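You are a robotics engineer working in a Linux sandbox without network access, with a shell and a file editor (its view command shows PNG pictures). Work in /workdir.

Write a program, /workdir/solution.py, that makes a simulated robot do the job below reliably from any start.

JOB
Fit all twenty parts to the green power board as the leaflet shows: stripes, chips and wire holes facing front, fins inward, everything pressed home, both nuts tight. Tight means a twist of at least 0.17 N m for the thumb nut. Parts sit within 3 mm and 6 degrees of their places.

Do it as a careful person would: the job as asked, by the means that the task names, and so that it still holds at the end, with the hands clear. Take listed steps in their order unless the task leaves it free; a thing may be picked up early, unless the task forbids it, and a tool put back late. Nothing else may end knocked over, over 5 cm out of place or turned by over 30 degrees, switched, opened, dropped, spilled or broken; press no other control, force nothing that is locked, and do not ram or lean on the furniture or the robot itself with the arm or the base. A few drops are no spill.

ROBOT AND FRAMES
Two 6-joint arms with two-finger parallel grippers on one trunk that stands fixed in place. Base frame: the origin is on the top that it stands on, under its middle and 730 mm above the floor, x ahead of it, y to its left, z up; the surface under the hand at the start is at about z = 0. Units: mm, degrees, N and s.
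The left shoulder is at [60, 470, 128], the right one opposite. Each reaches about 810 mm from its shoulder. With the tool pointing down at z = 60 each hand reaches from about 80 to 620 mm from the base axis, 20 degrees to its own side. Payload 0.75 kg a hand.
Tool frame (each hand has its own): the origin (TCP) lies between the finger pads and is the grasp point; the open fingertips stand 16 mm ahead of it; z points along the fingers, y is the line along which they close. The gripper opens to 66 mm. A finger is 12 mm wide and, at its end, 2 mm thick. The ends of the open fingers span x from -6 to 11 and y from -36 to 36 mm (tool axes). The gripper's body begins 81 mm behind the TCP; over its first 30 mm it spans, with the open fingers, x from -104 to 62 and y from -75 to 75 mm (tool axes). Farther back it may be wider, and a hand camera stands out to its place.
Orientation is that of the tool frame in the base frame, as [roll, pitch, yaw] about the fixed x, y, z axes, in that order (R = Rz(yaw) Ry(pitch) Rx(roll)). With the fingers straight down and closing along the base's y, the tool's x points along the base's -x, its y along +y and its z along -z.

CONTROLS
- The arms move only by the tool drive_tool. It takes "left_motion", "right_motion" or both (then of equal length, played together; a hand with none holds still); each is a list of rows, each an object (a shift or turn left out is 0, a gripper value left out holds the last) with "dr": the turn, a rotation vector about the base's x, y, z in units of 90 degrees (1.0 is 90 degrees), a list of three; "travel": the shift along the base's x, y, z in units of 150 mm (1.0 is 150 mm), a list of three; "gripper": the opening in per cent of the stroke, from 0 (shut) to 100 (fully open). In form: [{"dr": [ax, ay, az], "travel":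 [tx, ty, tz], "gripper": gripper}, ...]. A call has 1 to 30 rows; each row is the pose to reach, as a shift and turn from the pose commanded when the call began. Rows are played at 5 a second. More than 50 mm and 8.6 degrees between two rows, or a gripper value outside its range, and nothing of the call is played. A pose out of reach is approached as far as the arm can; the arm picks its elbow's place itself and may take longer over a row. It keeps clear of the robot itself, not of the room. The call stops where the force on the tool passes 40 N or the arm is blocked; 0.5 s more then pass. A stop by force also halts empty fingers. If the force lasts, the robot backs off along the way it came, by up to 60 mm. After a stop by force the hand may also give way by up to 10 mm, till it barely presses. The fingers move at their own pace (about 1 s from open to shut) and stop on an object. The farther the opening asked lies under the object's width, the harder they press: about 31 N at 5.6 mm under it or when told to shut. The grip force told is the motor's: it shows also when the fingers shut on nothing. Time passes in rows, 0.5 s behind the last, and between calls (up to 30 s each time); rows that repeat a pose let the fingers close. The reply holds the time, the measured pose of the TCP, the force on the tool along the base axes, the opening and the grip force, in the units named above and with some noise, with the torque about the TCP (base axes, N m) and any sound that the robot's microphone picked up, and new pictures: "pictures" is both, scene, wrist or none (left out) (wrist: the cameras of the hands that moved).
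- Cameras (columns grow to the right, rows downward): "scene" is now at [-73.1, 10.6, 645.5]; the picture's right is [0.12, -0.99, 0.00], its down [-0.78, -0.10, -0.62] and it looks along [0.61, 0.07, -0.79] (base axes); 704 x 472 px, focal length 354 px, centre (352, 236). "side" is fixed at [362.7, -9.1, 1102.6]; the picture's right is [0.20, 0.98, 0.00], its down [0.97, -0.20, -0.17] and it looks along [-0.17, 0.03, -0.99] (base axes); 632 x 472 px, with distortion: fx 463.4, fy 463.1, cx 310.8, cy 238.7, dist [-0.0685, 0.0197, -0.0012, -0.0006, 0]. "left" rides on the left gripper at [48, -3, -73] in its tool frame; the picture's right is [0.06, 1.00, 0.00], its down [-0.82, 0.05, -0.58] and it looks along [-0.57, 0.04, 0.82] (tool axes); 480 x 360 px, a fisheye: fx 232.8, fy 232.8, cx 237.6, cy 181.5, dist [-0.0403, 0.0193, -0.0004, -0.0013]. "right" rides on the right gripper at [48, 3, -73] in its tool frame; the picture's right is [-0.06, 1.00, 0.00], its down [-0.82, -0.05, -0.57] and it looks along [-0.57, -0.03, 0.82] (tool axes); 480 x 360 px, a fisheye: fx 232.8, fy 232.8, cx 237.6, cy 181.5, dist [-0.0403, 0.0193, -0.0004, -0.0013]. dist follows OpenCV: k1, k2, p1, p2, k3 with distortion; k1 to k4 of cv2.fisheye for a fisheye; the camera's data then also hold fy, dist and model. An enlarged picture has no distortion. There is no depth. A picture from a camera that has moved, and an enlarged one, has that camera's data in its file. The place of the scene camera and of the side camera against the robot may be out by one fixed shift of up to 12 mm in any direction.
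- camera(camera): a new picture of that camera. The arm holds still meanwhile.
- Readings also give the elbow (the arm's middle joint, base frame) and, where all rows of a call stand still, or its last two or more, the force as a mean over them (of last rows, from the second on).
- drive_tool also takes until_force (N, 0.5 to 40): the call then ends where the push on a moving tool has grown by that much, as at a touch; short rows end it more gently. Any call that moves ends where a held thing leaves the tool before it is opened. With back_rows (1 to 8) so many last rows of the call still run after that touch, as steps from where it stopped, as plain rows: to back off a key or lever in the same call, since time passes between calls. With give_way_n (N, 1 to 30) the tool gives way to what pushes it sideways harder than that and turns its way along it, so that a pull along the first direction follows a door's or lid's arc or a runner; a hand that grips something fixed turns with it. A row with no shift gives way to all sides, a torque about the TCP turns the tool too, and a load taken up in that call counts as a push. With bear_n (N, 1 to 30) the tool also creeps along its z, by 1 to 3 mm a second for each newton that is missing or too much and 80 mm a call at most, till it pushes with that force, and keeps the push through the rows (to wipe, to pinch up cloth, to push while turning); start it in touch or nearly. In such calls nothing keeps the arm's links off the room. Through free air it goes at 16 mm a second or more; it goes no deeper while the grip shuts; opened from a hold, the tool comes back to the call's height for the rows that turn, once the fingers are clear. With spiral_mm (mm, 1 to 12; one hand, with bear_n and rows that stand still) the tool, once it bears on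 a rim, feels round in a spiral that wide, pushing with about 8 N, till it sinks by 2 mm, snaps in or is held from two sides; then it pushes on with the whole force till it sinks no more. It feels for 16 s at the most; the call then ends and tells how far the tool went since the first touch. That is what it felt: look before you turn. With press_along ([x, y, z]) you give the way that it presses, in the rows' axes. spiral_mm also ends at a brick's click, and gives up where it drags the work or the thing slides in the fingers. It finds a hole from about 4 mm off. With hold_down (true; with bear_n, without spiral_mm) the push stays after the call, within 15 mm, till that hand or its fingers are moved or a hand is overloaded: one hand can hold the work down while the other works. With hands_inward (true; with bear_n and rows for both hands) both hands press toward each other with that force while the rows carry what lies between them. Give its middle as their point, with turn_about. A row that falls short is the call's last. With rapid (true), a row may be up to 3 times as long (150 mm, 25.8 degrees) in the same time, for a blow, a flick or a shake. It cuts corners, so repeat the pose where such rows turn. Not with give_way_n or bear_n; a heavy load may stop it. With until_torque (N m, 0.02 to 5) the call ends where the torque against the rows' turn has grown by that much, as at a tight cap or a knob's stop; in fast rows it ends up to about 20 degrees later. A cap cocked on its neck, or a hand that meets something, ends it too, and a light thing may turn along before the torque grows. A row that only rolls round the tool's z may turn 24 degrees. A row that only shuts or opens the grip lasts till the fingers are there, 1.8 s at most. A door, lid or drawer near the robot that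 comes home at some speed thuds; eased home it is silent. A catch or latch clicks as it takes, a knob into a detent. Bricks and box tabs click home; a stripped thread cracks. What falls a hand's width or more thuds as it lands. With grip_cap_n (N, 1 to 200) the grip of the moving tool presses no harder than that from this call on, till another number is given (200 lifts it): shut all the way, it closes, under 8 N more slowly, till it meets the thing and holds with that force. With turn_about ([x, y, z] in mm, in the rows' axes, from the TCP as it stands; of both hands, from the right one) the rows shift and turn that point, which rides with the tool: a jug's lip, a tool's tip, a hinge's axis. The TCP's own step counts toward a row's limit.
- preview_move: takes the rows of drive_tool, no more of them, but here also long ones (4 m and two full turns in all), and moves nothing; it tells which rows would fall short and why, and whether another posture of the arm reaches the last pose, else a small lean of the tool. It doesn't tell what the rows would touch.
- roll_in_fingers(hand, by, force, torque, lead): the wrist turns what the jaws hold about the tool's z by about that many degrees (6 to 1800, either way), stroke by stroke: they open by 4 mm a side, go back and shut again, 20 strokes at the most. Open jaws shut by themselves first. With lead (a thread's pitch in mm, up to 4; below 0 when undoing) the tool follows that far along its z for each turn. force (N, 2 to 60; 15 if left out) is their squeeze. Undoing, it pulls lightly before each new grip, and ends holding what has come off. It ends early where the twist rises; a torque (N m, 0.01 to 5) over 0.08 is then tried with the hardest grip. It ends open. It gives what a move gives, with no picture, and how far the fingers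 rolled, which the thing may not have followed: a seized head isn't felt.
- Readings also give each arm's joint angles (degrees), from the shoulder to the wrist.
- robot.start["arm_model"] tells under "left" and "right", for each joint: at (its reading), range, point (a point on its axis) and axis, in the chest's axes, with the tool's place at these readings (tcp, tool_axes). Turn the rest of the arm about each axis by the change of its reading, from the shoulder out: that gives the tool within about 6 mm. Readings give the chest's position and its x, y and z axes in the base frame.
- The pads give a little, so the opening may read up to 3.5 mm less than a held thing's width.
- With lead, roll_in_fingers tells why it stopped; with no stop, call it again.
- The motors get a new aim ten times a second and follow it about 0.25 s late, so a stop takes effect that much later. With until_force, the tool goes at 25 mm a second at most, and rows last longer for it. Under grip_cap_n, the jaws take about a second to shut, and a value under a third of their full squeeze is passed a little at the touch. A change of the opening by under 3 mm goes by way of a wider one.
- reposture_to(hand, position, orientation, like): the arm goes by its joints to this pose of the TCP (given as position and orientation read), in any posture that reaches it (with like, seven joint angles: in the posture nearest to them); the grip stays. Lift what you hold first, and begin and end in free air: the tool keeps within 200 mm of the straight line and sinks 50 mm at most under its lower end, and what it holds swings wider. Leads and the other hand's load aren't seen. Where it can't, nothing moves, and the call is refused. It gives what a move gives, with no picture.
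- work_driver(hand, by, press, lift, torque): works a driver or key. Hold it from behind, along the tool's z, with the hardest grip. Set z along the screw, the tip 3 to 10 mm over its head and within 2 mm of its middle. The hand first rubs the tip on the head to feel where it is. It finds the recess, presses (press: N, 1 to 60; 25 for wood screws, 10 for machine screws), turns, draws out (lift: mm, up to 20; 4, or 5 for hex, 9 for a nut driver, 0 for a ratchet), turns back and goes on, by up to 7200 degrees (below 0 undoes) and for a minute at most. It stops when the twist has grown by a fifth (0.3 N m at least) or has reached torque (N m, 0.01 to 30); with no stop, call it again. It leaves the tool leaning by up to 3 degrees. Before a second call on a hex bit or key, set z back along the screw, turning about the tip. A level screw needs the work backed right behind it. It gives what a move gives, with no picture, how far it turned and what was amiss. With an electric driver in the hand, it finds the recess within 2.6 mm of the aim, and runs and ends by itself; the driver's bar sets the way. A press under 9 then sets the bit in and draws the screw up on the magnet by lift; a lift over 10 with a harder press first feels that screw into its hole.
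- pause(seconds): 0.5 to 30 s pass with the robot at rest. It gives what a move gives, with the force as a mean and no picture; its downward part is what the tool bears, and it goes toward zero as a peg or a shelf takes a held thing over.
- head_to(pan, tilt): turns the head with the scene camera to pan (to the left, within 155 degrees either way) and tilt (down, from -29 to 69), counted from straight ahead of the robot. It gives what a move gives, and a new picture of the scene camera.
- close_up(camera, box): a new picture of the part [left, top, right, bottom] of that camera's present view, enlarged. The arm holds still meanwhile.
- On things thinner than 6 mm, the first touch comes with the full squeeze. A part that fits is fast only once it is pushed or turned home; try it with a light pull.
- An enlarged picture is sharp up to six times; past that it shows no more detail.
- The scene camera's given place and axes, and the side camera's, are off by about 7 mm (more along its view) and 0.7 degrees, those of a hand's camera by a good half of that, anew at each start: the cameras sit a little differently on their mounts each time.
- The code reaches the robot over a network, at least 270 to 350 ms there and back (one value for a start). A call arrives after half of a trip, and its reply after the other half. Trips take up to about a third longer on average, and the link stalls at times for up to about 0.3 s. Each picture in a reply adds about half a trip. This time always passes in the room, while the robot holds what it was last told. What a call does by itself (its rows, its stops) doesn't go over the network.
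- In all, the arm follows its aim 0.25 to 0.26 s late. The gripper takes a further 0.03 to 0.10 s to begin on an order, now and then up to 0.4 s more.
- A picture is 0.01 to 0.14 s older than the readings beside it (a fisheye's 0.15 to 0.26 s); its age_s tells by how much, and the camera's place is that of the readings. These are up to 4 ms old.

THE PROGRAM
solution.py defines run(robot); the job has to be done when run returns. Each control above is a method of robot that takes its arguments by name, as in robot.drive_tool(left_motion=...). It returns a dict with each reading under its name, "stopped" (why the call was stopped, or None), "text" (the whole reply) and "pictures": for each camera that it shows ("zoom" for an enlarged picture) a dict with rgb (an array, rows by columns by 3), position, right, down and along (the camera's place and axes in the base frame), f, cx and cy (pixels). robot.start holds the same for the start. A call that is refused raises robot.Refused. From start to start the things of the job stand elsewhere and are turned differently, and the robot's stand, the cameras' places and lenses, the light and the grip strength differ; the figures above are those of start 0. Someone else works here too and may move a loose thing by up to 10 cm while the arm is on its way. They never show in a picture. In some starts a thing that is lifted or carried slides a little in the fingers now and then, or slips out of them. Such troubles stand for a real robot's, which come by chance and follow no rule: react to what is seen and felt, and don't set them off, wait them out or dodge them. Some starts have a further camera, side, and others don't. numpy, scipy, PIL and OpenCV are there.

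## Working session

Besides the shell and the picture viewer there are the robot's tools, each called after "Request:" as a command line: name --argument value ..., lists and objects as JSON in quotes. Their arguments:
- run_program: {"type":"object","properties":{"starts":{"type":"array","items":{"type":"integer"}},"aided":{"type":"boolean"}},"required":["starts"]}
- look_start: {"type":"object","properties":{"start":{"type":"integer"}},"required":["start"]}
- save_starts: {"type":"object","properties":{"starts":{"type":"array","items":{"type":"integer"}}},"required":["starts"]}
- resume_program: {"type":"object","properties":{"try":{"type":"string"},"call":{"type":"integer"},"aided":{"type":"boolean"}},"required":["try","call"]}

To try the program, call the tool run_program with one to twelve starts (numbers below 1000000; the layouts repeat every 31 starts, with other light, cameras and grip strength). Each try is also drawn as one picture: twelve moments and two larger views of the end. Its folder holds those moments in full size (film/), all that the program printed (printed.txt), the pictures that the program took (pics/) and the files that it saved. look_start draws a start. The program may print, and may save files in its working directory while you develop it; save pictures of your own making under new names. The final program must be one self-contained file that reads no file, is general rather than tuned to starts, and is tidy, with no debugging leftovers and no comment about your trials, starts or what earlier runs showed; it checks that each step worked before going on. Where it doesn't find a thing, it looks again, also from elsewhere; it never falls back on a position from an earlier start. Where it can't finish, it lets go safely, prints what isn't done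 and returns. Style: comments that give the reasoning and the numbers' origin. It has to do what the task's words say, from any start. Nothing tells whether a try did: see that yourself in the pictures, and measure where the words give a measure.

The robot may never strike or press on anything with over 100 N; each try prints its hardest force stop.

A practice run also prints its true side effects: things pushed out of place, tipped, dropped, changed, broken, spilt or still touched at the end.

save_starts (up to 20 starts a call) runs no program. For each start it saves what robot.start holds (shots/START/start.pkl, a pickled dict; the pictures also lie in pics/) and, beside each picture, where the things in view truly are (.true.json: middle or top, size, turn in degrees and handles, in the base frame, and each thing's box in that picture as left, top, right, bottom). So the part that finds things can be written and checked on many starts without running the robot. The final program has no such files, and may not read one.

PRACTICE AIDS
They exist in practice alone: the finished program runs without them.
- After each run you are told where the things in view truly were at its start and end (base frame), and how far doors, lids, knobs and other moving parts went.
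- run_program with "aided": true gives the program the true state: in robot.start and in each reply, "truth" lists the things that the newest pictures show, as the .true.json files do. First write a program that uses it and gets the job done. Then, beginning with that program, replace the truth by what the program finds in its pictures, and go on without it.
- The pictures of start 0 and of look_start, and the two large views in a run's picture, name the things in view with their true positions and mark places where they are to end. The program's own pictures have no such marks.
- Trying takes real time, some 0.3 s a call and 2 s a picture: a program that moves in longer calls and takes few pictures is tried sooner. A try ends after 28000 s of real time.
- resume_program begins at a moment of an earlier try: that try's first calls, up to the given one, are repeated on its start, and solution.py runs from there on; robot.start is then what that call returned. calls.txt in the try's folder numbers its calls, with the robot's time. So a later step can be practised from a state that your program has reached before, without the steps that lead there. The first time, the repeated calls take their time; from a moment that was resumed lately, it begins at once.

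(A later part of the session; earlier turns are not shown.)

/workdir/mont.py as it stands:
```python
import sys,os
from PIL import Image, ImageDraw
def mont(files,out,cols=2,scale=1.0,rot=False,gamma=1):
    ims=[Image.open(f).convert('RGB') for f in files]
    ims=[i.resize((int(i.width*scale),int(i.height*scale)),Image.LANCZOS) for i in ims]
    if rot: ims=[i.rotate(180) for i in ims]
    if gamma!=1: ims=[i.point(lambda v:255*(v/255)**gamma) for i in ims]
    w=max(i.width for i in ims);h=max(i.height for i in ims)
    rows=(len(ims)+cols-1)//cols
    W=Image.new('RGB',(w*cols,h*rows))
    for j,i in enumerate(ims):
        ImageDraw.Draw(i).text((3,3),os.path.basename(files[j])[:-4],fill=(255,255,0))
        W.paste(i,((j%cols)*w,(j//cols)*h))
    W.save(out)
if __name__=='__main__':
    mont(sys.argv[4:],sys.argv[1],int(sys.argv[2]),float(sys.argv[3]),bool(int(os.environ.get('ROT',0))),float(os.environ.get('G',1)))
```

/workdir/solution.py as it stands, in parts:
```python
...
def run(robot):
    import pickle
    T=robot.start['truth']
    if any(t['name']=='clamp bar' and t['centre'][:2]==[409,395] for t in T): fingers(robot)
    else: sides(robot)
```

View /workdir/start0/pics/000_scene.png

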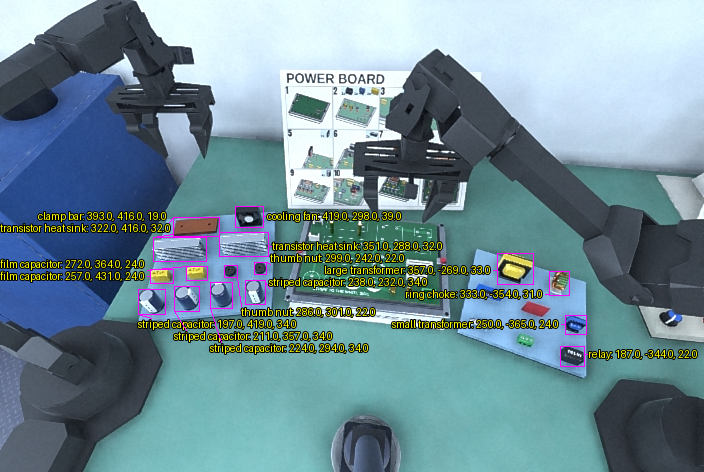

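```bash
cd /workdir; ls runs/004_start1/pics | grep png | tr '\n' ' '; echo; ls runs/006_start1/*.png | xargs -n1 basename | tr '\n' ' '; echo; ls runs/008_start2/*.png | xargs -n1 basename | tr '\n' ' '; python3 mont.py tmp/m.png 2 1 runs/004_start1/pics/{008,009,011,012}_zoom.png
```

```text
000_left.png 000_right.png 000_scene.png 000_side.png 001_scene.png 002_zoom.png 003_zoom.png 004_zoom.png 005_zoom.png 006_zoom.png 007_zoom.png 008_zoom.png 009_zoom.png 011_zoom.png 012_zoom.png 013_zoom.png 014_zoom.png 015_zoom.png 016_zoom.png 017_zoom.png 018_zoom.png 020_zoom.png 
bar_-90_0.png bar_0_0.png bar_90_0.png blue_0_0.png blue_90_0.png cap_-90_0.png cap_0_0.png cap_90_0.png chk_0_0.png chk_90_0.png chk_90_28.png fan_-170_0.png fan_-90_0.png fan_0_0.png fan_90_0.png film.png film_-90_0.png film_0_0.png film_90_0.png fuse_0_0.png fuse_90_0.png fuse_90_28.png hs_-170_0.png hs_-90_0.png hs_0_0.png hs_90_0.png lT_0_0.png lT_90_0.png lT_90_28.png nut_-90_0.png nut_0_0.png nut_90_0.png red_0_0.png red_170_0.png red_90_0.png relay_0_0.png relay_170_0.png relay_90_0.png sT_0_0.png sT_90_0.png sT_90_28.png term_0_0.png term_170_0.png term_90_0.png 
clips_0_0.png clips_0_25.png clips_90_0.png clips_90_25.png film.png fin0.png fin100.png fin30.png fin60.png finw0.png finw100.png finw30.png finw60.png guide_-90_0.png guide_-90_25.png guide_0_0.png guide_0_25.png post_-90_0.png post_-90_25.png post_0_0.png post_0_25.png sb0.png sb1.png sb2.png sb3.png sb_all.png sfin-180.png sfin-45.png sfin-90.png sfin0.png slots_0_0.png slots_0_25.png slots_90_0.png slots_90_25.png 
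```

View /workdir/tmp/m.png

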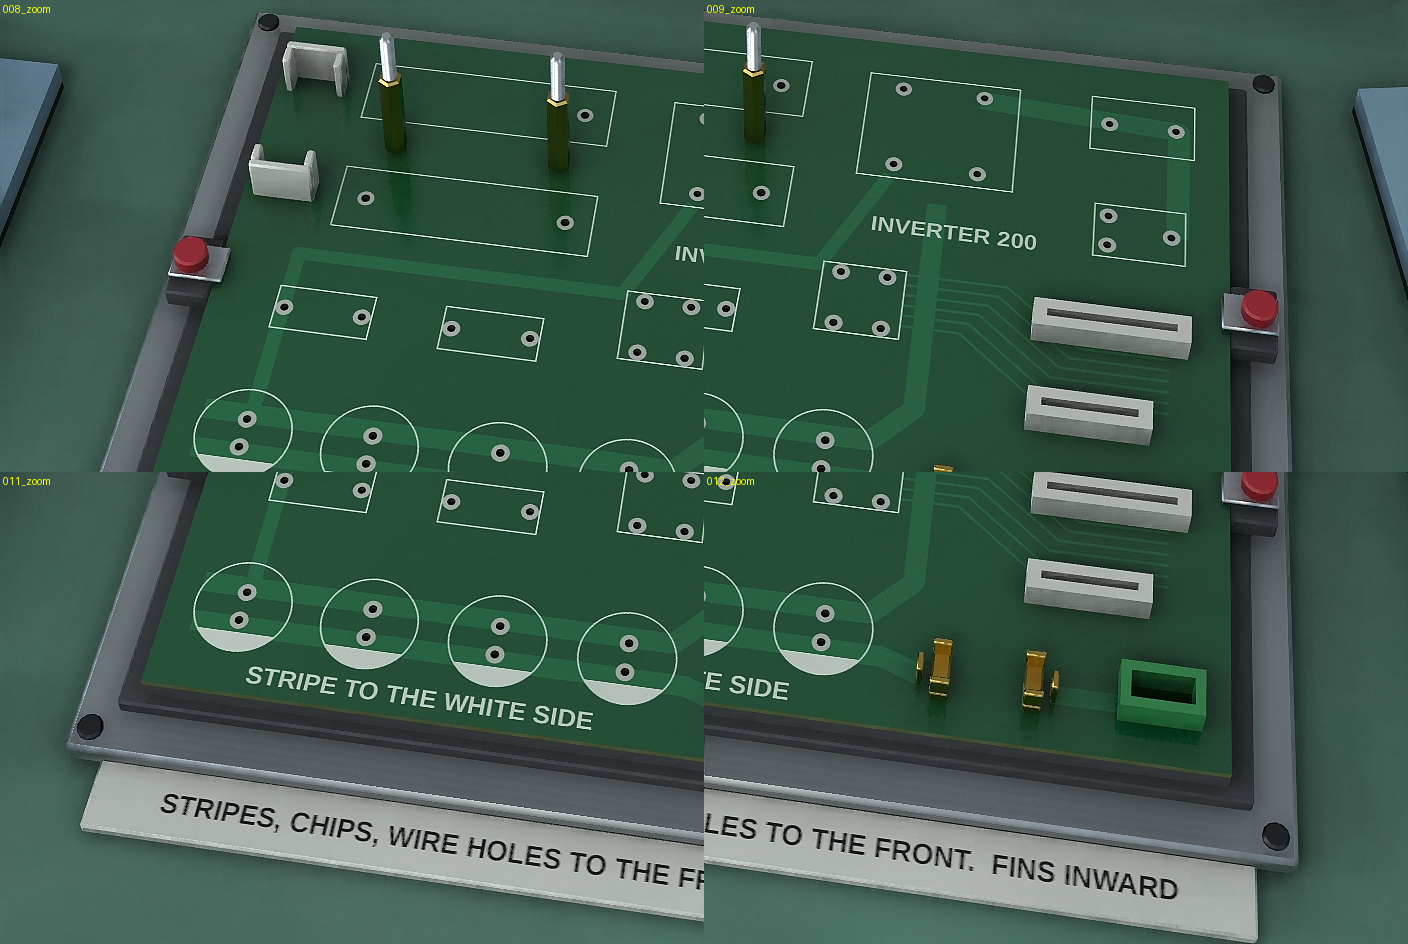

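```bash
cd /workdir; python3 mont.py tmp/m.png 2 1 runs/004_start1/pics/{013,014}_zoom.png;  python3 mont.py tmp/m2.png 2 1 runs/004_start1/pics/{015,016,017,018,020}_zoom.png; cat shots/1/pics/000_scene.true.json | head -c 1500
```

```text
{"time_s": 0.0, "things": [{"name": "transistor heat sink", "centre": [331.0, 484.0, 32.0], "size": [90.0, 29.0, 48.0], "yaw": -89.0, "tilt": 0, "foot_top_z": [8.0, 56.0], "box": [154, 152, 206, 180]}, {"name": "transistor heat sink", "centre": [333.0, 353.0, 32.0], "size": [90.0, 29.0, 48.0], "yaw": -89.0, "tilt": 0, "foot_top_z": [8.0, 56.0], "box": [213, 162, 263, 191]}, {"name": "cooling fan", "centre": [402.0, 349.0, 39.0], "size": [15.0, 50.0, 50.0], "yaw": 1.0, "tilt": 0, "foot_top_z": [14.0, 64.0], "box": [238, 137, 267, 162]}, {"name": "clamp bar", "centre": [401.0, 470.0, 19.0], "size": [92.0, 40.0, 9.0], "yaw": -89.0, "tilt": 0, "foot_top_z": [14.0, 23.0], "box": [180, 137, 227, 159]}, {"name": "film capacitor", "centre": [270.0, 513.0, 24.0], "size": [32.0, 15.0, 31.0], "yaw": -89.0, "tilt": 0, "foot_top_z": [8.0, 39.0], "box": [145, 181, 167, 195]}, {"name": "film capacitor", "centre": [271.0, 444.0, 24.0], "size": [32.0, 15.0, 31.0], "yaw": -89.0, "tilt": 0, "foot_top_z": [8.0, 39.0], "box": [177, 186, 198, 201]}, {"name": "large transformer", "centre": [451.0, -199.0, 33.0], "size": [54.0, 44.0, 50.0], "yaw": -79.0, "tilt": 0, "foot_top_z": [8.0, 58.0], "box": [494, 167, 529, 194]}, {"name": "small transformer", "centre": [397.0, -332.0, 24.0], "size": [27.0, 25.0, 31.0], "yaw": -79.0, "tilt": 0, "foot_top_z": [8.0, 39.0], "box": [566, 208, 587, 223]}, {"name": "ring choke", "centre": [467.0, -285.0, 31.0], "size": [36.0, 22.0, 45.0], "yaw": 11.0, "tilt": 0, "f
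```

View /workdir/tmp/m.png

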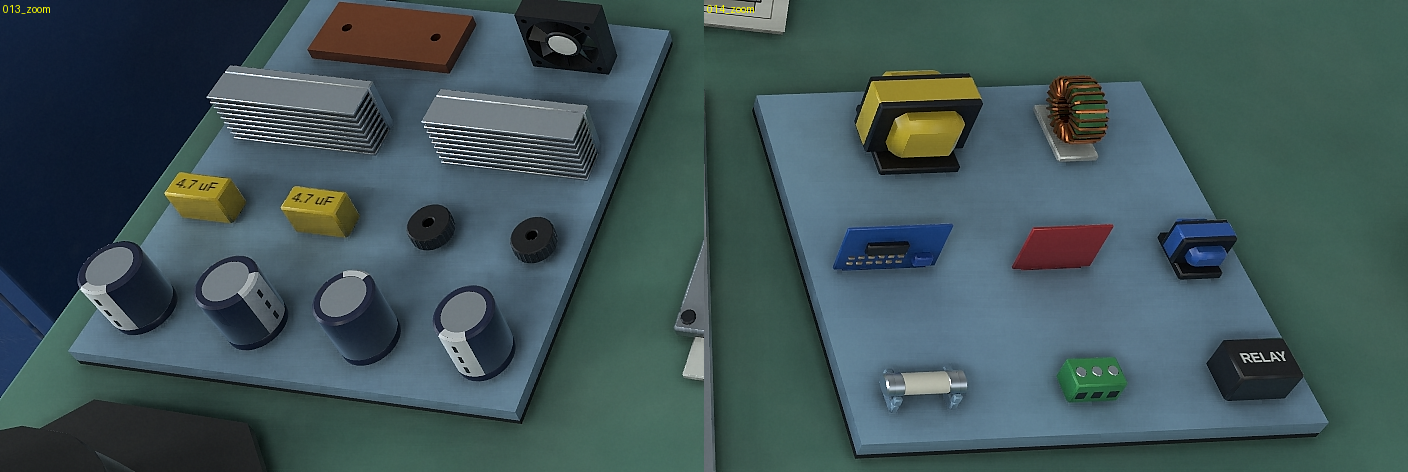

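View /workdir/tmp/m2.png

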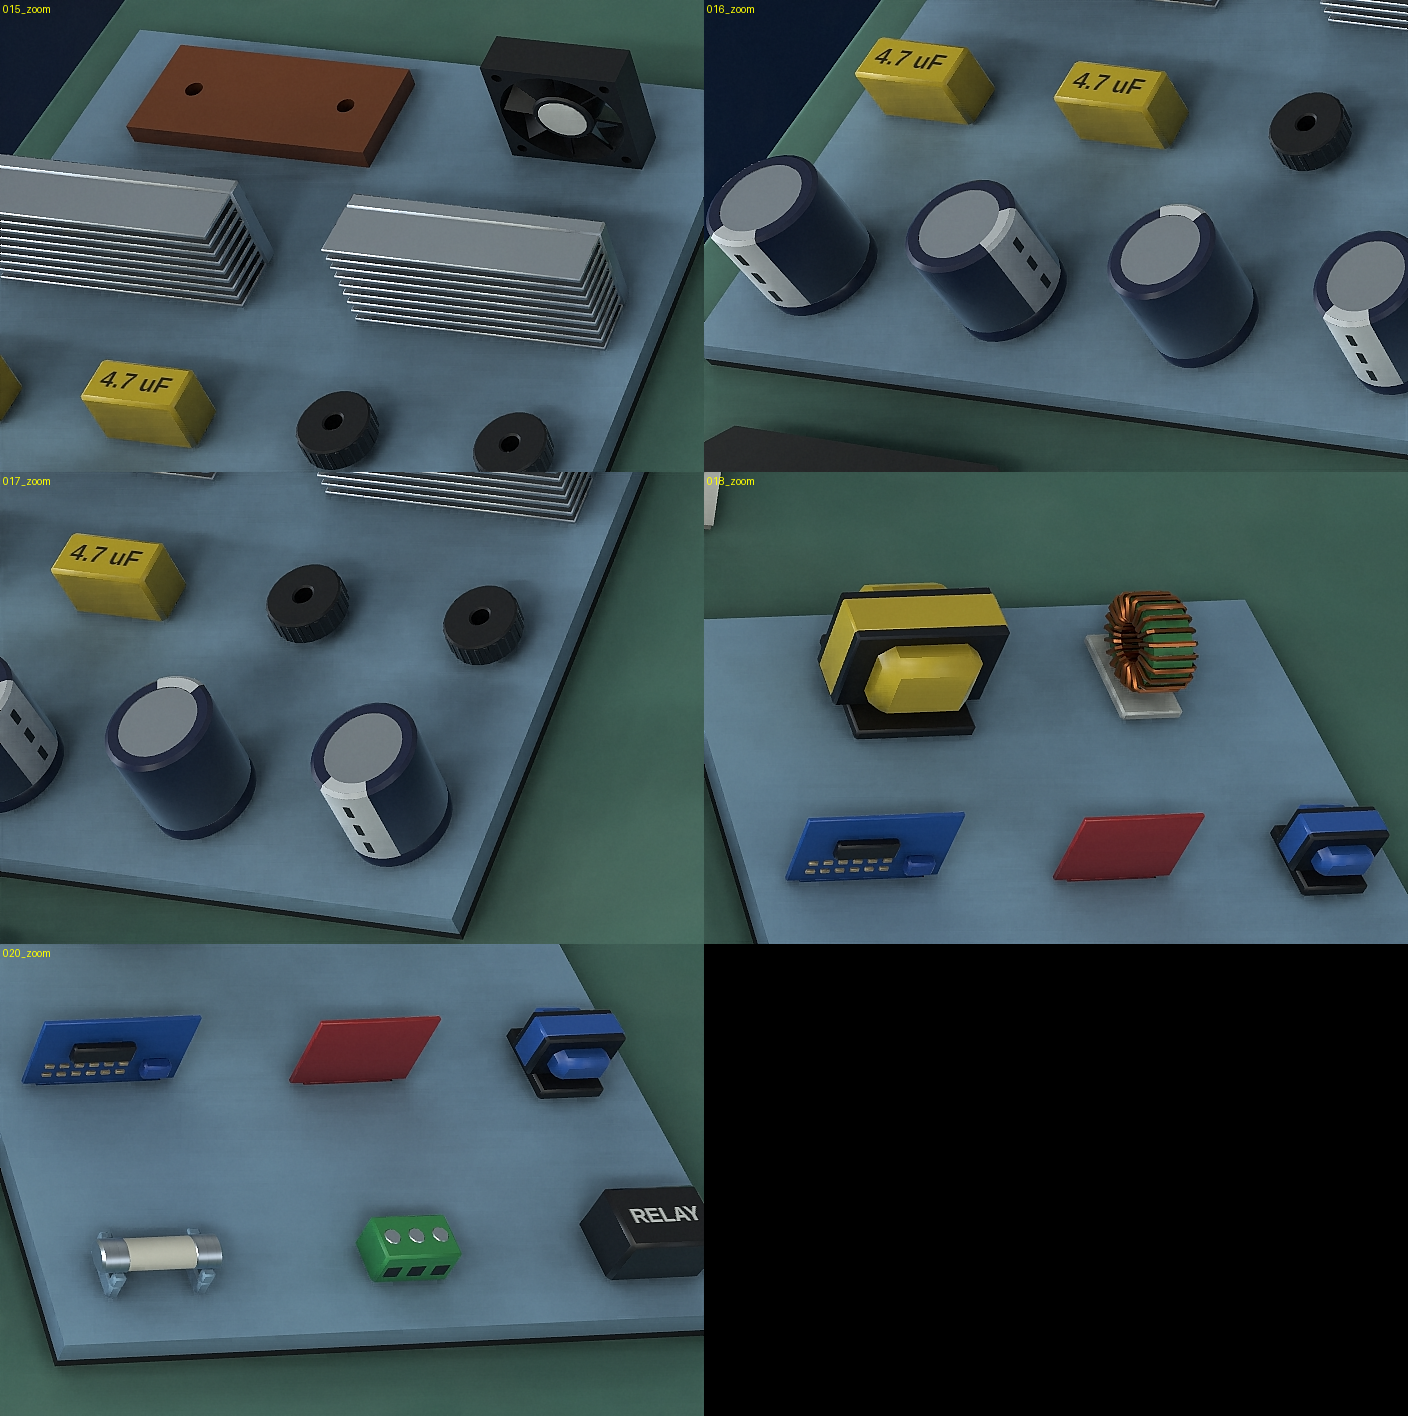

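```bash
cd /workdir; ROT=1 G=0.7 python3 mont.py tmp/m.png 4 0.75 runs/006_start1/{lT_0_0,lT_90_0,lT_90_28,sT_0_0,sT_90_0,chk_0_0,chk_90_0,relay_0_0,relay_90_0,fuse_0_0,fuse_90_0,term_0_0,term_90_0,red_170_0,blue_0_0,blue_90_0}.png
```

```text
(no output)
```

View /workdir/tmp/m.png

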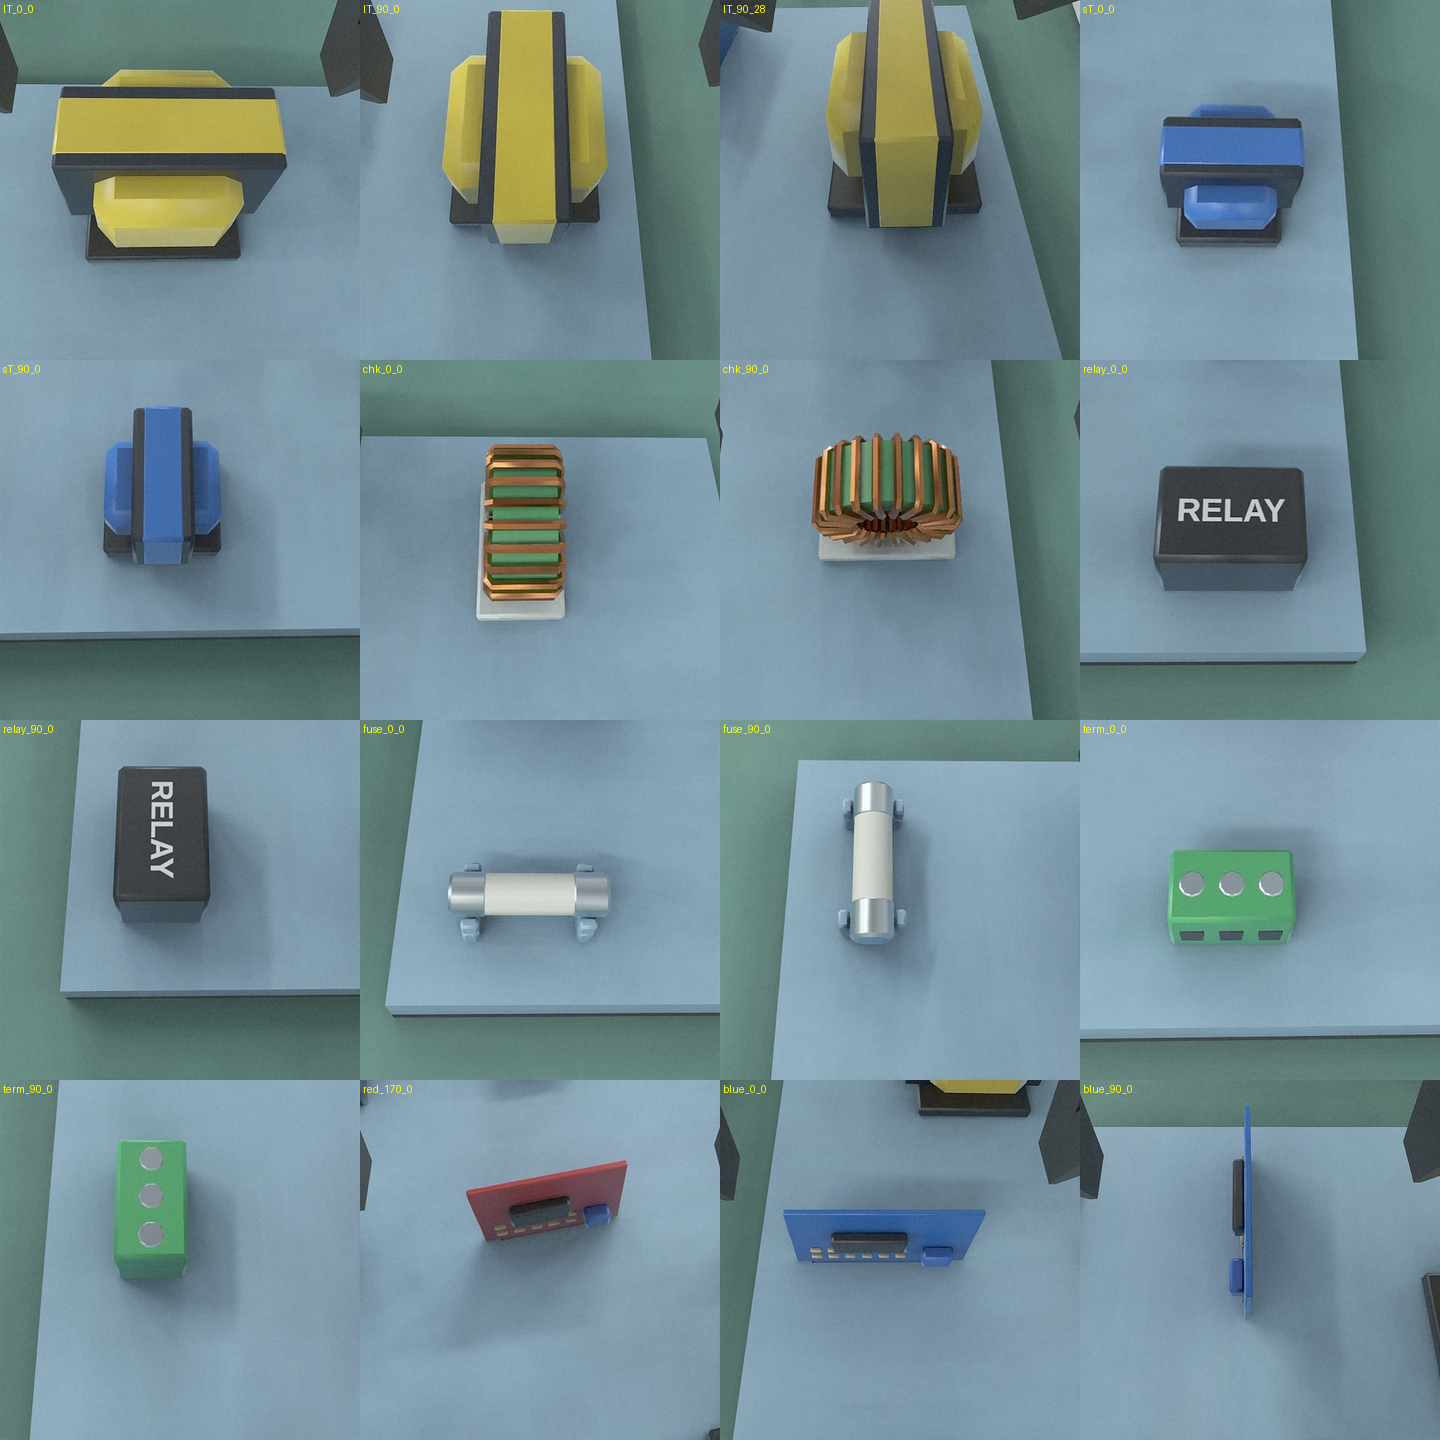

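```bash
cd /workdir; mkdir -p src; cat > src/a_geo.py <<'EOF'
import itertools

import cv2
import numpy as np
from scipy.spatial import ConvexHull
from scipy.spatial.transform import Rotation


# ------------------------------------------------------------------------------------------------
# Poses are 4 x 4 matrices, in millimetres. Angles are in degrees unless a name says otherwise.
# ------------------------------------------------------------------------------------------------

def pose(x=0.0, y=0.0, z=0.0, yaw=0.0, pitch=0.0, roll=0.0):
    T = np.eye(4)
    T[:3, :3] = Rotation.from_euler('xyz', [roll, pitch, yaw], degrees=True).as_matrix()
    T[:3, 3] = x, y, z
    return T


def step(d):
    """The pose of a shift d[:3] and a rotation vector d[3:]."""
    T = np.eye(4)
    T[:3, :3] = Rotation.from_rotvec(d[3:], degrees=True).as_matrix()
    T[:3, 3] = d[:3]
    return T


def unstep(T):
    return np.r_[T[:3, 3], Rotation.from_matrix(T[:3, :3]).as_rotvec(degrees=True)]


def apply(T, points):
    return np.asarray(points) @ T[:3, :3].T + T[:3, 3]


def yaw_of(T):
    return np.degrees(np.arctan2(T[1, 0], T[0, 0]))


def tilt_of(T):
    return np.degrees(np.arccos(min(1.0, T[2, 2])))


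def wrap(angle, period=360.0):
    return (angle + period / 2) % period - period / 2


inv = np.linalg.inv
norm = np.linalg.norm


# ------------------------------------------------------------------------------------------------
# Things are modelled as coloured convex solids; prints and holes are very flat solids on top.
# ------------------------------------------------------------------------------------------------

class Solid:
    """The convex hull of some points. One that isn't `traced` only hides what lies behind it."""

    def __init__(self, points, colour, traced=True):
        self.points, self.colour, self.traced = np.asarray(points, float), colour, traced

    def moved(self, T):
        return Solid(apply(T, self.points), self.colour, self.traced)


def box(x, y, z, colour, bevel=0.0, traced=True):
    """A box over three ranges (a number r stands for -r to r), its edges cut off by `bevel`."""
    spans = np.array([(-s, s) if np.isscalar(s) else s for s in (x, y, z)], float)
    middle, half = spans.mean(1), np.abs(spans[:, 1] - spans[:, 0]) / 2
    corners = np.array(list(itertools.product((-1, 1), repeat=3)))
    cuts = 1 - np.eye(3) if bevel else np.zeros((1, 3))
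    return Solid(np.vstack([middle + corners * (half - bevel * c) for c in cuts]), colour, traced)


def arc(radius, z, start=0.0, end=360.0, sides=48):
    a = np.radians(np.linspace(start, end, sides, endpoint=end - start < 360))
    return np.c_[radius * np.cos(a), radius * np.sin(a), np.full(sides, z)]


def turned(profile, colour, traced=True, **kw):
    """A body of revolution about z, from (radius, z) pairs."""
    return Solid(np.vstack([arc(r, z, **kw) for r, z in profile]), colour, traced)


def flat(outline, colour, layer=1):
    """A print on a level face: a pyramid so low that only its rim shows as an edge."""
    rim = np.asarray(outline, float) + (0, 0, 0.004 * layer)
    return Solid(np.vstack([rim, rim.mean(0) + (0, 0, 0.003)]), colour)


def disc(x, y, z, radius, colour, layer=1):
    return flat(arc(radius, z, sides=32) + (x, y, 0), colour, layer)


def patch(x, y, z, half_x, half_y, colour, layer=1):
    return flat([(x + i * half_x, y + j * half_y, z) for i in (-1, 1) for j in (-1, 1)], colour, layer)


class Shape:
    """Solids joined to one rigid thing, with the tables that rays and edge tracing need."""

    def __init__(self, solids):
        self.points = np.vstack([s.points for s in solids])
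        self.colours = np.array([s.colour for s in solids], float)
        self.centres = np.array([(s.points.min(0) + s.points.max(0)) / 2 for s in solids])
        self.radii = np.array([norm(s.points - c, axis=1).max() for s, c in zip(solids, self.centres)])
        self.planes, ends, faces, first = [], [np.zeros((0, 2), int)], [np.zeros((0, 2, 3))], 0
        for solid in solids:
            hull = ConvexHull(solid.points)
            self.planes.append(hull.equations[np.unique(hull.equations.round(6), axis=0, return_index=True)[1]])
            i, k = np.nonzero(hull.neighbors > np.arange(len(hull.neighbors))[:, None])
            normals = np.stack([hull.equations[i, :3], hull.equations[hull.neighbors[i, k], :3]], 1)
            real = solid.traced & ((normals[:, 0] * normals[:, 1]).sum(1) < 0.9999)
            ends.append(first + np.c_[hull.simplices[i, (k + 1) % 3], hull.simplices[i, (k + 2) % 3]][real])
            faces.append(normals[real])
            first += len(solid.points)
        self.ends, self.faces = np.vstack(ends), np.vstack(faces)
        self.sharp = (self.faces[:, 0] * self.faces[:, 1]).sum(1) < np.cos(np.radians(25))


def cast(things, origin, rays):
    """Distance, colour and index of the first of `things`, (shape, pose) pairs, on each unit ray."""
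    distance = np.full(len(rays), np.inf)
    colour, which = np.full((len(rays), 3), np.nan), np.full(len(rays), -1)
    for index, (shape, T) in enumerate(things):
        o, d = apply(inv(T), origin), rays @ T[:3, :3]
        centres = shape.centres - o
        passes = (centres ** 2).sum(1)[:, None] - (centres @ d.T) ** 2 < shape.radii[:, None] ** 2
        for k in np.nonzero(passes.any(1))[0]:
            near, planes = np.nonzero(passes[k])[0], shape.planes[k]
            slope = d[near] @ planes[:, :3].T
            t = -(planes[:, :3] @ o + planes[:, 3]) / np.where(slope == 0, 1e-12, slope)
            enter, leave = np.where(slope < 0, t, 0).max(1), np.where(slope >= 0, t, np.inf).min(1)
            hit = (enter < leave) & (enter < distance[near])
            distance[near[hit]], colour[near[hit]], which[near[hit]] = enter[hit], shape.colours[k], index
    return distance, colour, which
EOF
cat > src/b_see.py <<'EOF'
# ------------------------------------------------------------------------------------------------
# Finding modelled things in pictures
# ------------------------------------------------------------------------------------------------

def camera_pose(picture):
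    T = np.eye(4)
    T[:3, :3] = Rotation.from_matrix(np.array([picture[k] for k in ('right', 'down', 'along')]).T).as_matrix()
    T[:3, 3] = picture['position']
    return T


class View:
    """A picture without distortion, and the pose that its camera is taken to have."""

    def __init__(self, picture, T):
        self.rgb = cv2.GaussianBlur(picture['rgb'].astype(np.float32), (0, 0), 0.7)
        self.f, self.centre, self.T = picture['f'], np.array([picture['cx'], picture['cy']]), T
        self.size = np.array(self.rgb.shape[1::-1])

    def project(self, points):
        p = apply(inv(self.T), points)
        return self.f * p[..., :2] / np.maximum(p[..., 2:], 1.0) + self.centre

    def rays(self, pixels):
        d = np.c_[(pixels - self.centre) / self.f, np.ones(len(pixels))] @ self.T[:3, :3].T
        return d / norm(d, axis=1)[:, None]

    def holds(self, pixels, margin=3):
        return ((pixels > margin) & (pixels < self.size - margin)).all(-1)

    def read(self, pixels):
        """Colours at a two-dimensional array of places; a pixel's middle lies at .5."""
        return cv2.remap(self.rgb, (pixels - 0.5).astype(np.float32), None, cv2.INTER_CUBIC,
                         borderMode=cv2.BORDER_REPLICATE)


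def tint(rgb):
    """Log colour, with brightness counting little: it changes with shade, the hue hardly does."""
    logs = np.log(np.maximum(rgb, 0) + 12)
    return logs - 0.6 * logs.mean(-1, keepdims=True)


class Trace:
    """Points on the edges of `things` that the view should show, and the edges found near them."""

    def __init__(self, view, things, others, spacing=4.0, most=900):
        self.view = view
        eye, ends, self.source = view.T[:3, 3], [], []
        for shape, T in things:
            towards = apply(inv(T), eye) - shape.points[shape.ends[:, 0]]
            lit = (shape.faces * towards[:, None]).sum(2) > 0
            shown = shape.ends[(lit[:, 0] != lit[:, 1]) | (shape.sharp & lit.all(1))]
            ends.append(apply(T, shape.points)[shown])
            self.source.append(shown)
        ends = np.vstack(ends)
        depth = apply(inv(view.T), ends.mean(1))[:, 2]
        pixels = view.project(ends)
        seen = (depth > 20) & (pixels.max(1) > 0).all(1) & (pixels.min(1) < view.size).all(1)
        across = np.cross(ends[:, 1] - ends[:, 0], (ends.mean(1) - eye) / norm(ends.mean(1) - eye, axis=1)[:, None])
        lengths = np.r_[0, np.cumsum(seen * norm(across, axis=1) * view.f / np.maximum(depth, 20))]
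        marks = np.arange(spacing / 2, lengths[-1], spacing)
        edge = np.searchsorted(lengths, marks) - 1
        share = (marks - lengths[edge]) / (lengths[edge + 1] - lengths[edge])
        direction = ends[edge, 1] - ends[edge, 0]
        points = ends[edge, 0] + share[:, None] * direction
        pixels = view.project(points)
        along = view.project(points + 1e-3 * direction) - pixels
        normals = along[:, ::-1] * (1, -1) / np.maximum(norm(along, axis=1), 1e-12)[:, None]
        keep = np.nonzero(view.holds(pixels))[0]
        sides = np.vstack([pixels[keep] + s * normals[keep] for s in (0, -1, 1)])
        distance, colour, _ = cast(things + others, eye, view.rays(sides))
        free = np.nonzero(distance[:len(keep)] > norm(points[keep] - eye, axis=1) - 0.3)[0]
        free = free[np.linspace(0, len(free) - 1, min(most, len(free))).astype(int)]
        keep, colour = keep[free], colour.reshape(3, -1, 3)[:, free]
        self.points, self.pixels, self.normals = points[keep], pixels[keep], normals[keep]
        self.edge, self.share = edge[keep], share[keep]
        self.contrast = tint(colour[2]) - tint(colour[1])

    def slopes(self, pivot):
        """How far each point moves across its edge, in pixels, per unit of a step made at `pivot`."""
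        local = apply(inv(pivot), self.points)
        moved = [self.view.project(apply(pivot @ step(0.01 * e), local)) for e in np.eye(6)]
        return np.stack([((m - self.pixels) * self.normals).sum(1) / 0.01 for m in moved], 1)

    def measure(self, reach):
        """Offsets and weights of the five likeliest edges within `reach` pixels of each point."""
        s = np.arange(-reach - 3, reach + 4.0)
        line = self.pixels[:, None] + s[:, None] * self.normals[:, None]
        aside = self.normals[:, None, ::-1] * (1, -1)
        rgb = sum(self.view.read(line + t * aside) for t in (-1.5, 0, 1.5)) / 3
        rise = norm(rgb[:, 3:-1] - rgb[:, 1:-3], axis=2)
        left, mid, right = rise[:, :-2], rise[:, 1:-1], rise[:, 2:]
        peak = (mid > left) & (mid >= right) & self.view.holds(line[:, 3:-3], 1)
        offset = s[3:-3] + 0.5 * (left - right) / np.minimum(left - 2 * mid + right, -1e-6)
        strength = (mid / (rgb[:, 3:-3].mean(2) + 40)) ** 2
        # An edge between two known colours has to change the right way; a fold may change either way.
        change = tint(rgb[:, 5:-1]) - tint(rgb[:, 1:-5])
        contrast = np.nan_to_num(self.contrast)[:, None]
        agree = (change * contrast).sum(2) / (norm(change, axis=2) * norm(contrast, axis=2) + 1e-6)
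        known = norm(contrast, axis=2) > 0.05
        self.sure = known[:, 0] | np.isnan(self.contrast[:, 0])
        trust = np.where(known, np.clip(0.35 + 0.8 * agree, 0.03, 1), np.where(self.sure[:, None], 0.7, 0.35))
        weight = peak * trust * strength / (strength + 0.12 ** 2)
        best = np.argsort(-weight, axis=1)[:, :5 + int(reach) // 8]
        return np.take_along_axis(offset * peak, best, 1), np.take_along_axis(weight, best, 1)


def match(slopes, offsets, weights, blur, starts, stiffness, centre):
    """Moves each of the steps `starts` to where the edges agree best; gives them and their scores.

    Each point is drawn to the found edges within about `blur` pixels; a spring of the given
    stiffness ties the step to `centre`. Neighbouring points err together, so they count a fraction.
    """
    steps, count = starts, 0.3
    for _ in range(4):
        gap = offsets - (steps @ slopes.T)[..., None]
        pull = weights * np.exp(-0.5 * (gap / blur) ** 2)
        total = pull.sum(2) + 0.15
        hold = count * pull.sum(2) / total / blur ** 2
        information = np.einsum('hn,ni,nj->hij', hold, slopes, slopes, optimize=True) + stiffness
        force = count * ((pull * gap).sum(2) / total / blur ** 2) @ slopes - (steps - centre) @ stiffness
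        steps = steps + np.linalg.solve(information, force[..., None])[..., 0]
    spring = 0.5 * np.einsum('hi,ij,hj->h', steps - centre, stiffness, steps - centre)
    return steps, count * np.log(total / 0.15).sum(1) - spring, information


class Fit:
    """Shifts and turns `things` as one until their edges lie on those in the views.

    `sigma` is how far they may be off, as a step (mm, degrees) made at the pose `pivot`. The result
    has `move` (to multiply their poses with), `step`, `error` (its standard deviations), `count`
    (the edge points in view) and `quality` (the share of them that the picture bears out).
    """

    def __init__(self, views, things, others, pivot, sigma):
        sigma = np.array(sigma, float)
        stiffness = np.diag(sigma ** -2.0)
        self.step, self.error, self.move = np.zeros(6), sigma, np.eye(4)
        self.count = self.quality = self.score = 0
        random = np.random.default_rng(0)
        for stage in range(4):
            moved = [(shape, self.move @ T) for shape, T in things]
            self.traces = [Trace(view, moved, others, most=(350, 500, 900, 900)[stage]) for view in views]
            self.traces = [t for t in self.traces if len(t.points) > 8]
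            if not self.traces:
                return
            slopes = np.vstack([t.slopes(self.move @ pivot) for t in self.traces])
            width = (1.0, 0.25, 0.0, 0.0)[stage]
            doubt = np.percentile(norm(slopes * sigma, axis=1), 80) * width
            found = [t.measure(int(np.clip(2.5 * doubt, 5, 90))) for t in self.traces]
            offsets, weights = (np.vstack(f) for f in zip(*found))
            steps, blur = np.zeros((1, 6)), max(doubt / 4, 1.5)
            if width:
                # Try many steps drawn from the doubt, and follow the most promising ones.
                steps = np.vstack([steps, random.normal(size=(1500, 6)) * sigma * width])
                grid = np.arange(-100, 101.0)
                table = (weights[:, None] * np.exp(-0.5 * ((offsets[:, None] - grid[:, None]) / blur) ** 2)).sum(2)
                at = np.clip((steps @ slopes.T).round().astype(int) + 100, 0, 200)
                scores = np.log(table + 0.15)[np.arange(len(slopes)), at].sum(1)
                steps = steps[np.r_[0, np.argsort(-scores)[:24]]]
            while True:
                steps, scores, information = match(slopes, offsets, weights, blur, steps, stiffness, -self.step)
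                best = np.argsort(-scores)[:max(4, len(steps) * 2 // 3)]
                steps, scores, information = steps[best], scores[best], information[best]
                if blur <= (2.5, 1.2, 0.8, 0.6)[stage]:
                    break
                blur *= 0.65
            self.step = unstep(step(self.step) @ step(steps[0]))
            self.move = pivot @ step(self.step) @ inv(pivot)
        sure = np.concatenate([t.sure for t in self.traces])
        gap = offsets - (slopes @ steps[0])[:, None]
        self.borne = (weights * (np.abs(gap) < 1.2)).max(1) > 0.25
        self.count, self.quality = sure.sum(), self.borne[sure].sum() / max(sure.sum(), 1)
        self.error, self.score = np.sqrt(np.diag(inv(information[0]))), scores[0]


def find(view, things, ground, pivot, reach, yaws, grain):
    """Rough search for `things` within `reach` of `pivot`, turned about it by any of `yaws`.

    The picture is redrawn as seen from above on the plane of the pivot, at `grain` mm a pixel, and
    compared by colour with the model drawn the same way. Gives (misfit, move) pairs, the best first.
    """
    eye, origin = view.T[:3, 3], pivot[:3, 3]
    corners = np.vstack([apply(T, shape.points) for shape, T in things])
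    cast_down = eye + (corners - eye) * ((origin[2] - eye[2]) / (corners[:, 2:] - eye[2]))
    half = int(norm(cast_down - origin, axis=1).max() / grain) + 2
    shift = int(reach / grain)

    def plane(n):
        x, y = np.mgrid[-n:n + 1, -n:n + 1] * grain
        return origin + np.stack([x, y, 0 * x], -1)

    pixels = view.project(plane(half + shift))
    seen = view.holds(pixels).astype(np.float32)
    image = cv2.GaussianBlur(tint(view.read(pixels)), (0, 0), 0.6) * seen[..., None]
    rays = plane(half).reshape(-1, 3) - eye
    rays /= norm(rays, axis=1)[:, None]
    results = []
    for yaw in yaws:
        turn = pose(*origin, yaw) @ pose(*-origin)
        _, colour, which = cast([(shape, turn @ T) for shape, T in things] + ground, eye, rays)
        mask = ((which >= 0) & (which < len(things))).reshape(2 * half + 1, -1).astype(np.float32)
        if ground:
            mask = cv2.dilate(mask, np.ones((7, 7))) * (which >= 0).reshape(mask.shape)
        model = (np.nan_to_num(tint(colour)).reshape(*mask.shape, 3) * mask[..., None]).astype(np.float32)

        def total(a, b):
            return cv2.matchTemplate(a.astype(np.float32), b.astype(np.float32), cv2.TM_CCORR)

        # Mean squared difference over the pixels in view, less most of what a colour cast explains.
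        count = total(seen, mask)
        square = total((image ** 2).sum(2), mask) - 2 * total(image, model) + total(seen, (model ** 2).sum(2))
        count_safe = np.maximum(count, 1)
        bias = sum((total(image[..., c], mask) - total(seen, model[..., c])) ** 2 for c in range(3))
        misfit = (square - 0.7 * bias / count_safe) / count_safe + 0.3 * (1 - count / mask.sum()) ** 2
        misfit[count < 0.15 * mask.sum()] = np.inf
        i, j = np.unravel_index(np.argmin(misfit), misfit.shape)
        results.append((misfit[i, j], pose((i - shift) * grain, (j - shift) * grain) @ turn))
    return sorted(results, key=lambda r: r[0])
EOF
python3 - <<'EOF'
import subprocess
subprocess.run("cd /workdir; ROT=1 G=0.7 python3 mont.py tmp/m.png 4 0.75 runs/006_start1/{hs_0_0,hs_90_0,hs_-170_0,fan_0_0,fan_90_0,film_0_0,film_90_0,cap_0_0,cap_90_0,nut_0_0,bar_0_0,bar_90_0}.png runs/008_start2/{fin100,fin30,finw60,finw0}.png",shell=True,executable='bash')
EOF
```

```text
(no output)
```

View /workdir/tmp/m.png

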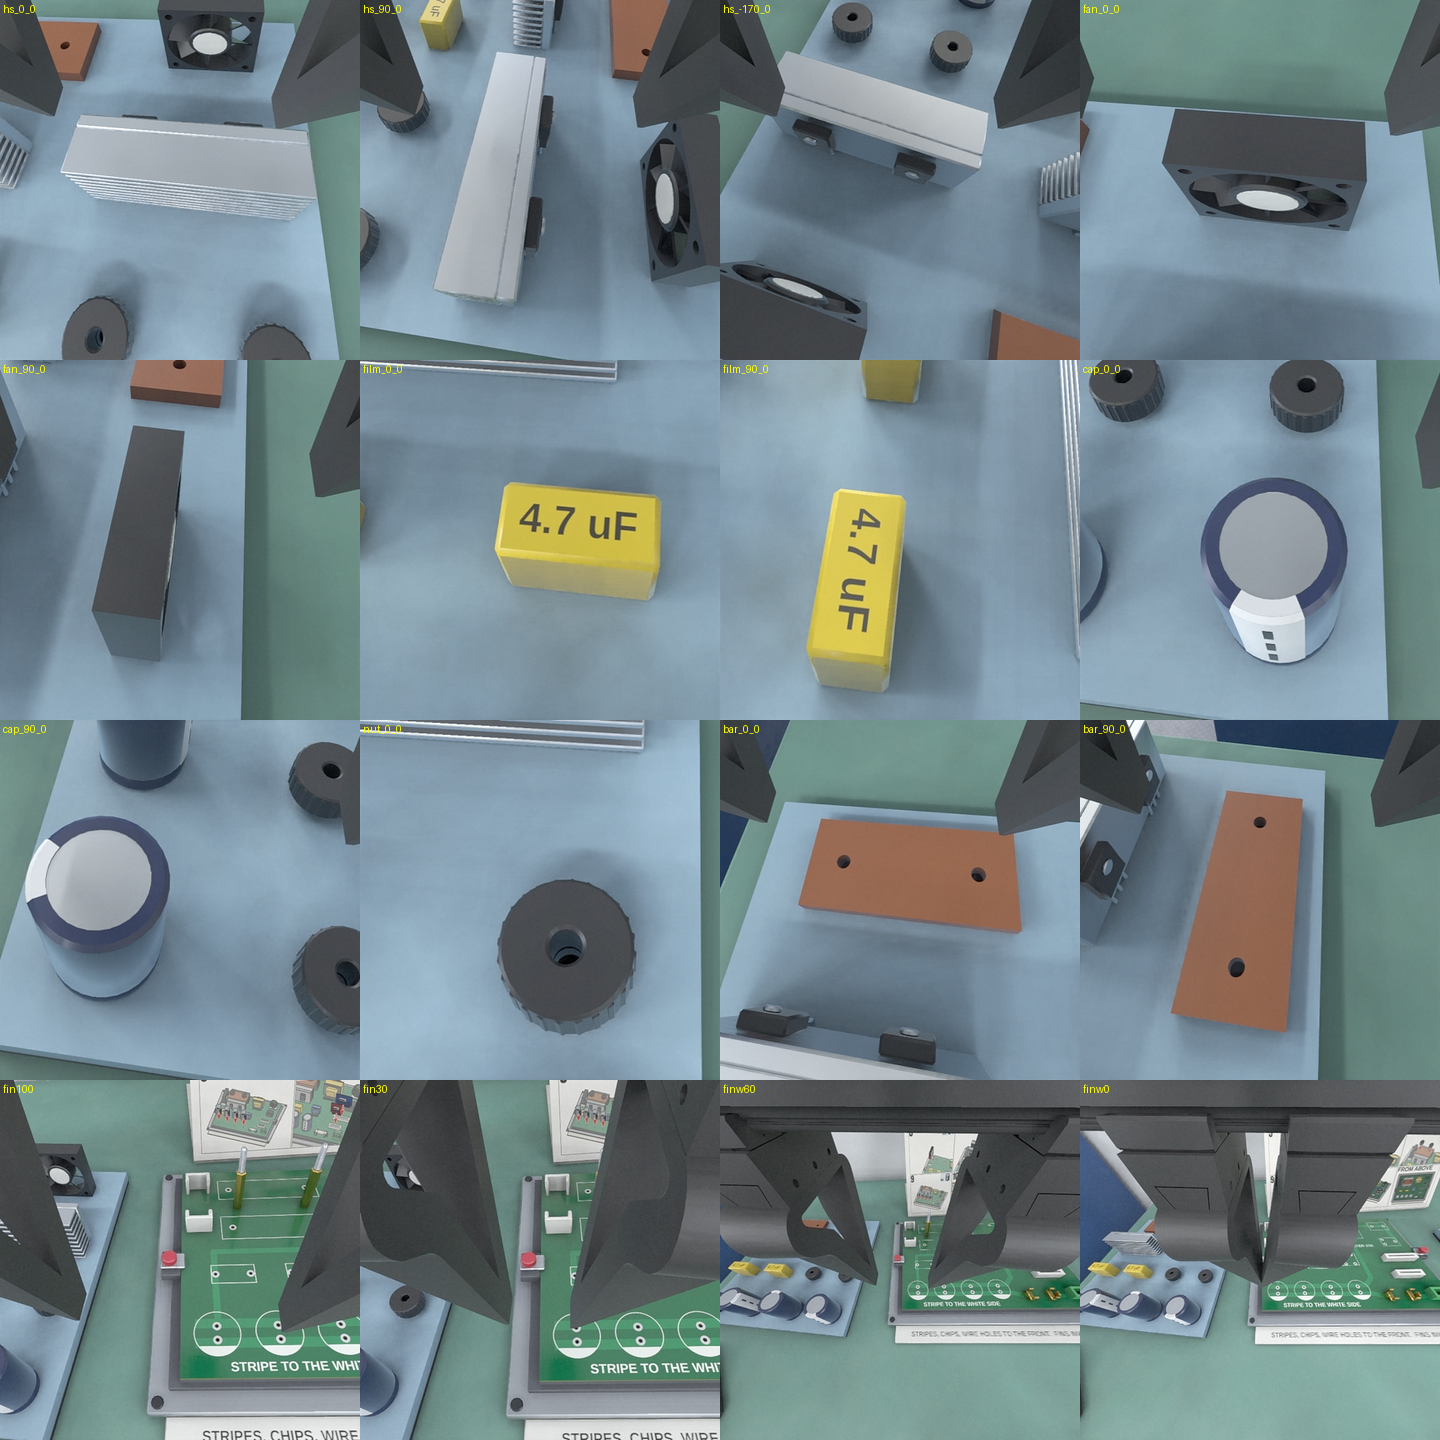

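```bash
cd /workdir; ROT=1 G=0.7 python3 mont.py tmp/m.png 3 1 runs/008_start2/{guide_0_25,guide_-90_25,post_0_25,clips_0_25,clips_90_25,slots_0_25}.png; ROT=1 G=0.5 python3 mont.py tmp/m2.png 3 1 runs/008_start2/{fin60,fin0,finw100,finw30,sfin-90,sfin0}.png
```

```text
(no output)
```

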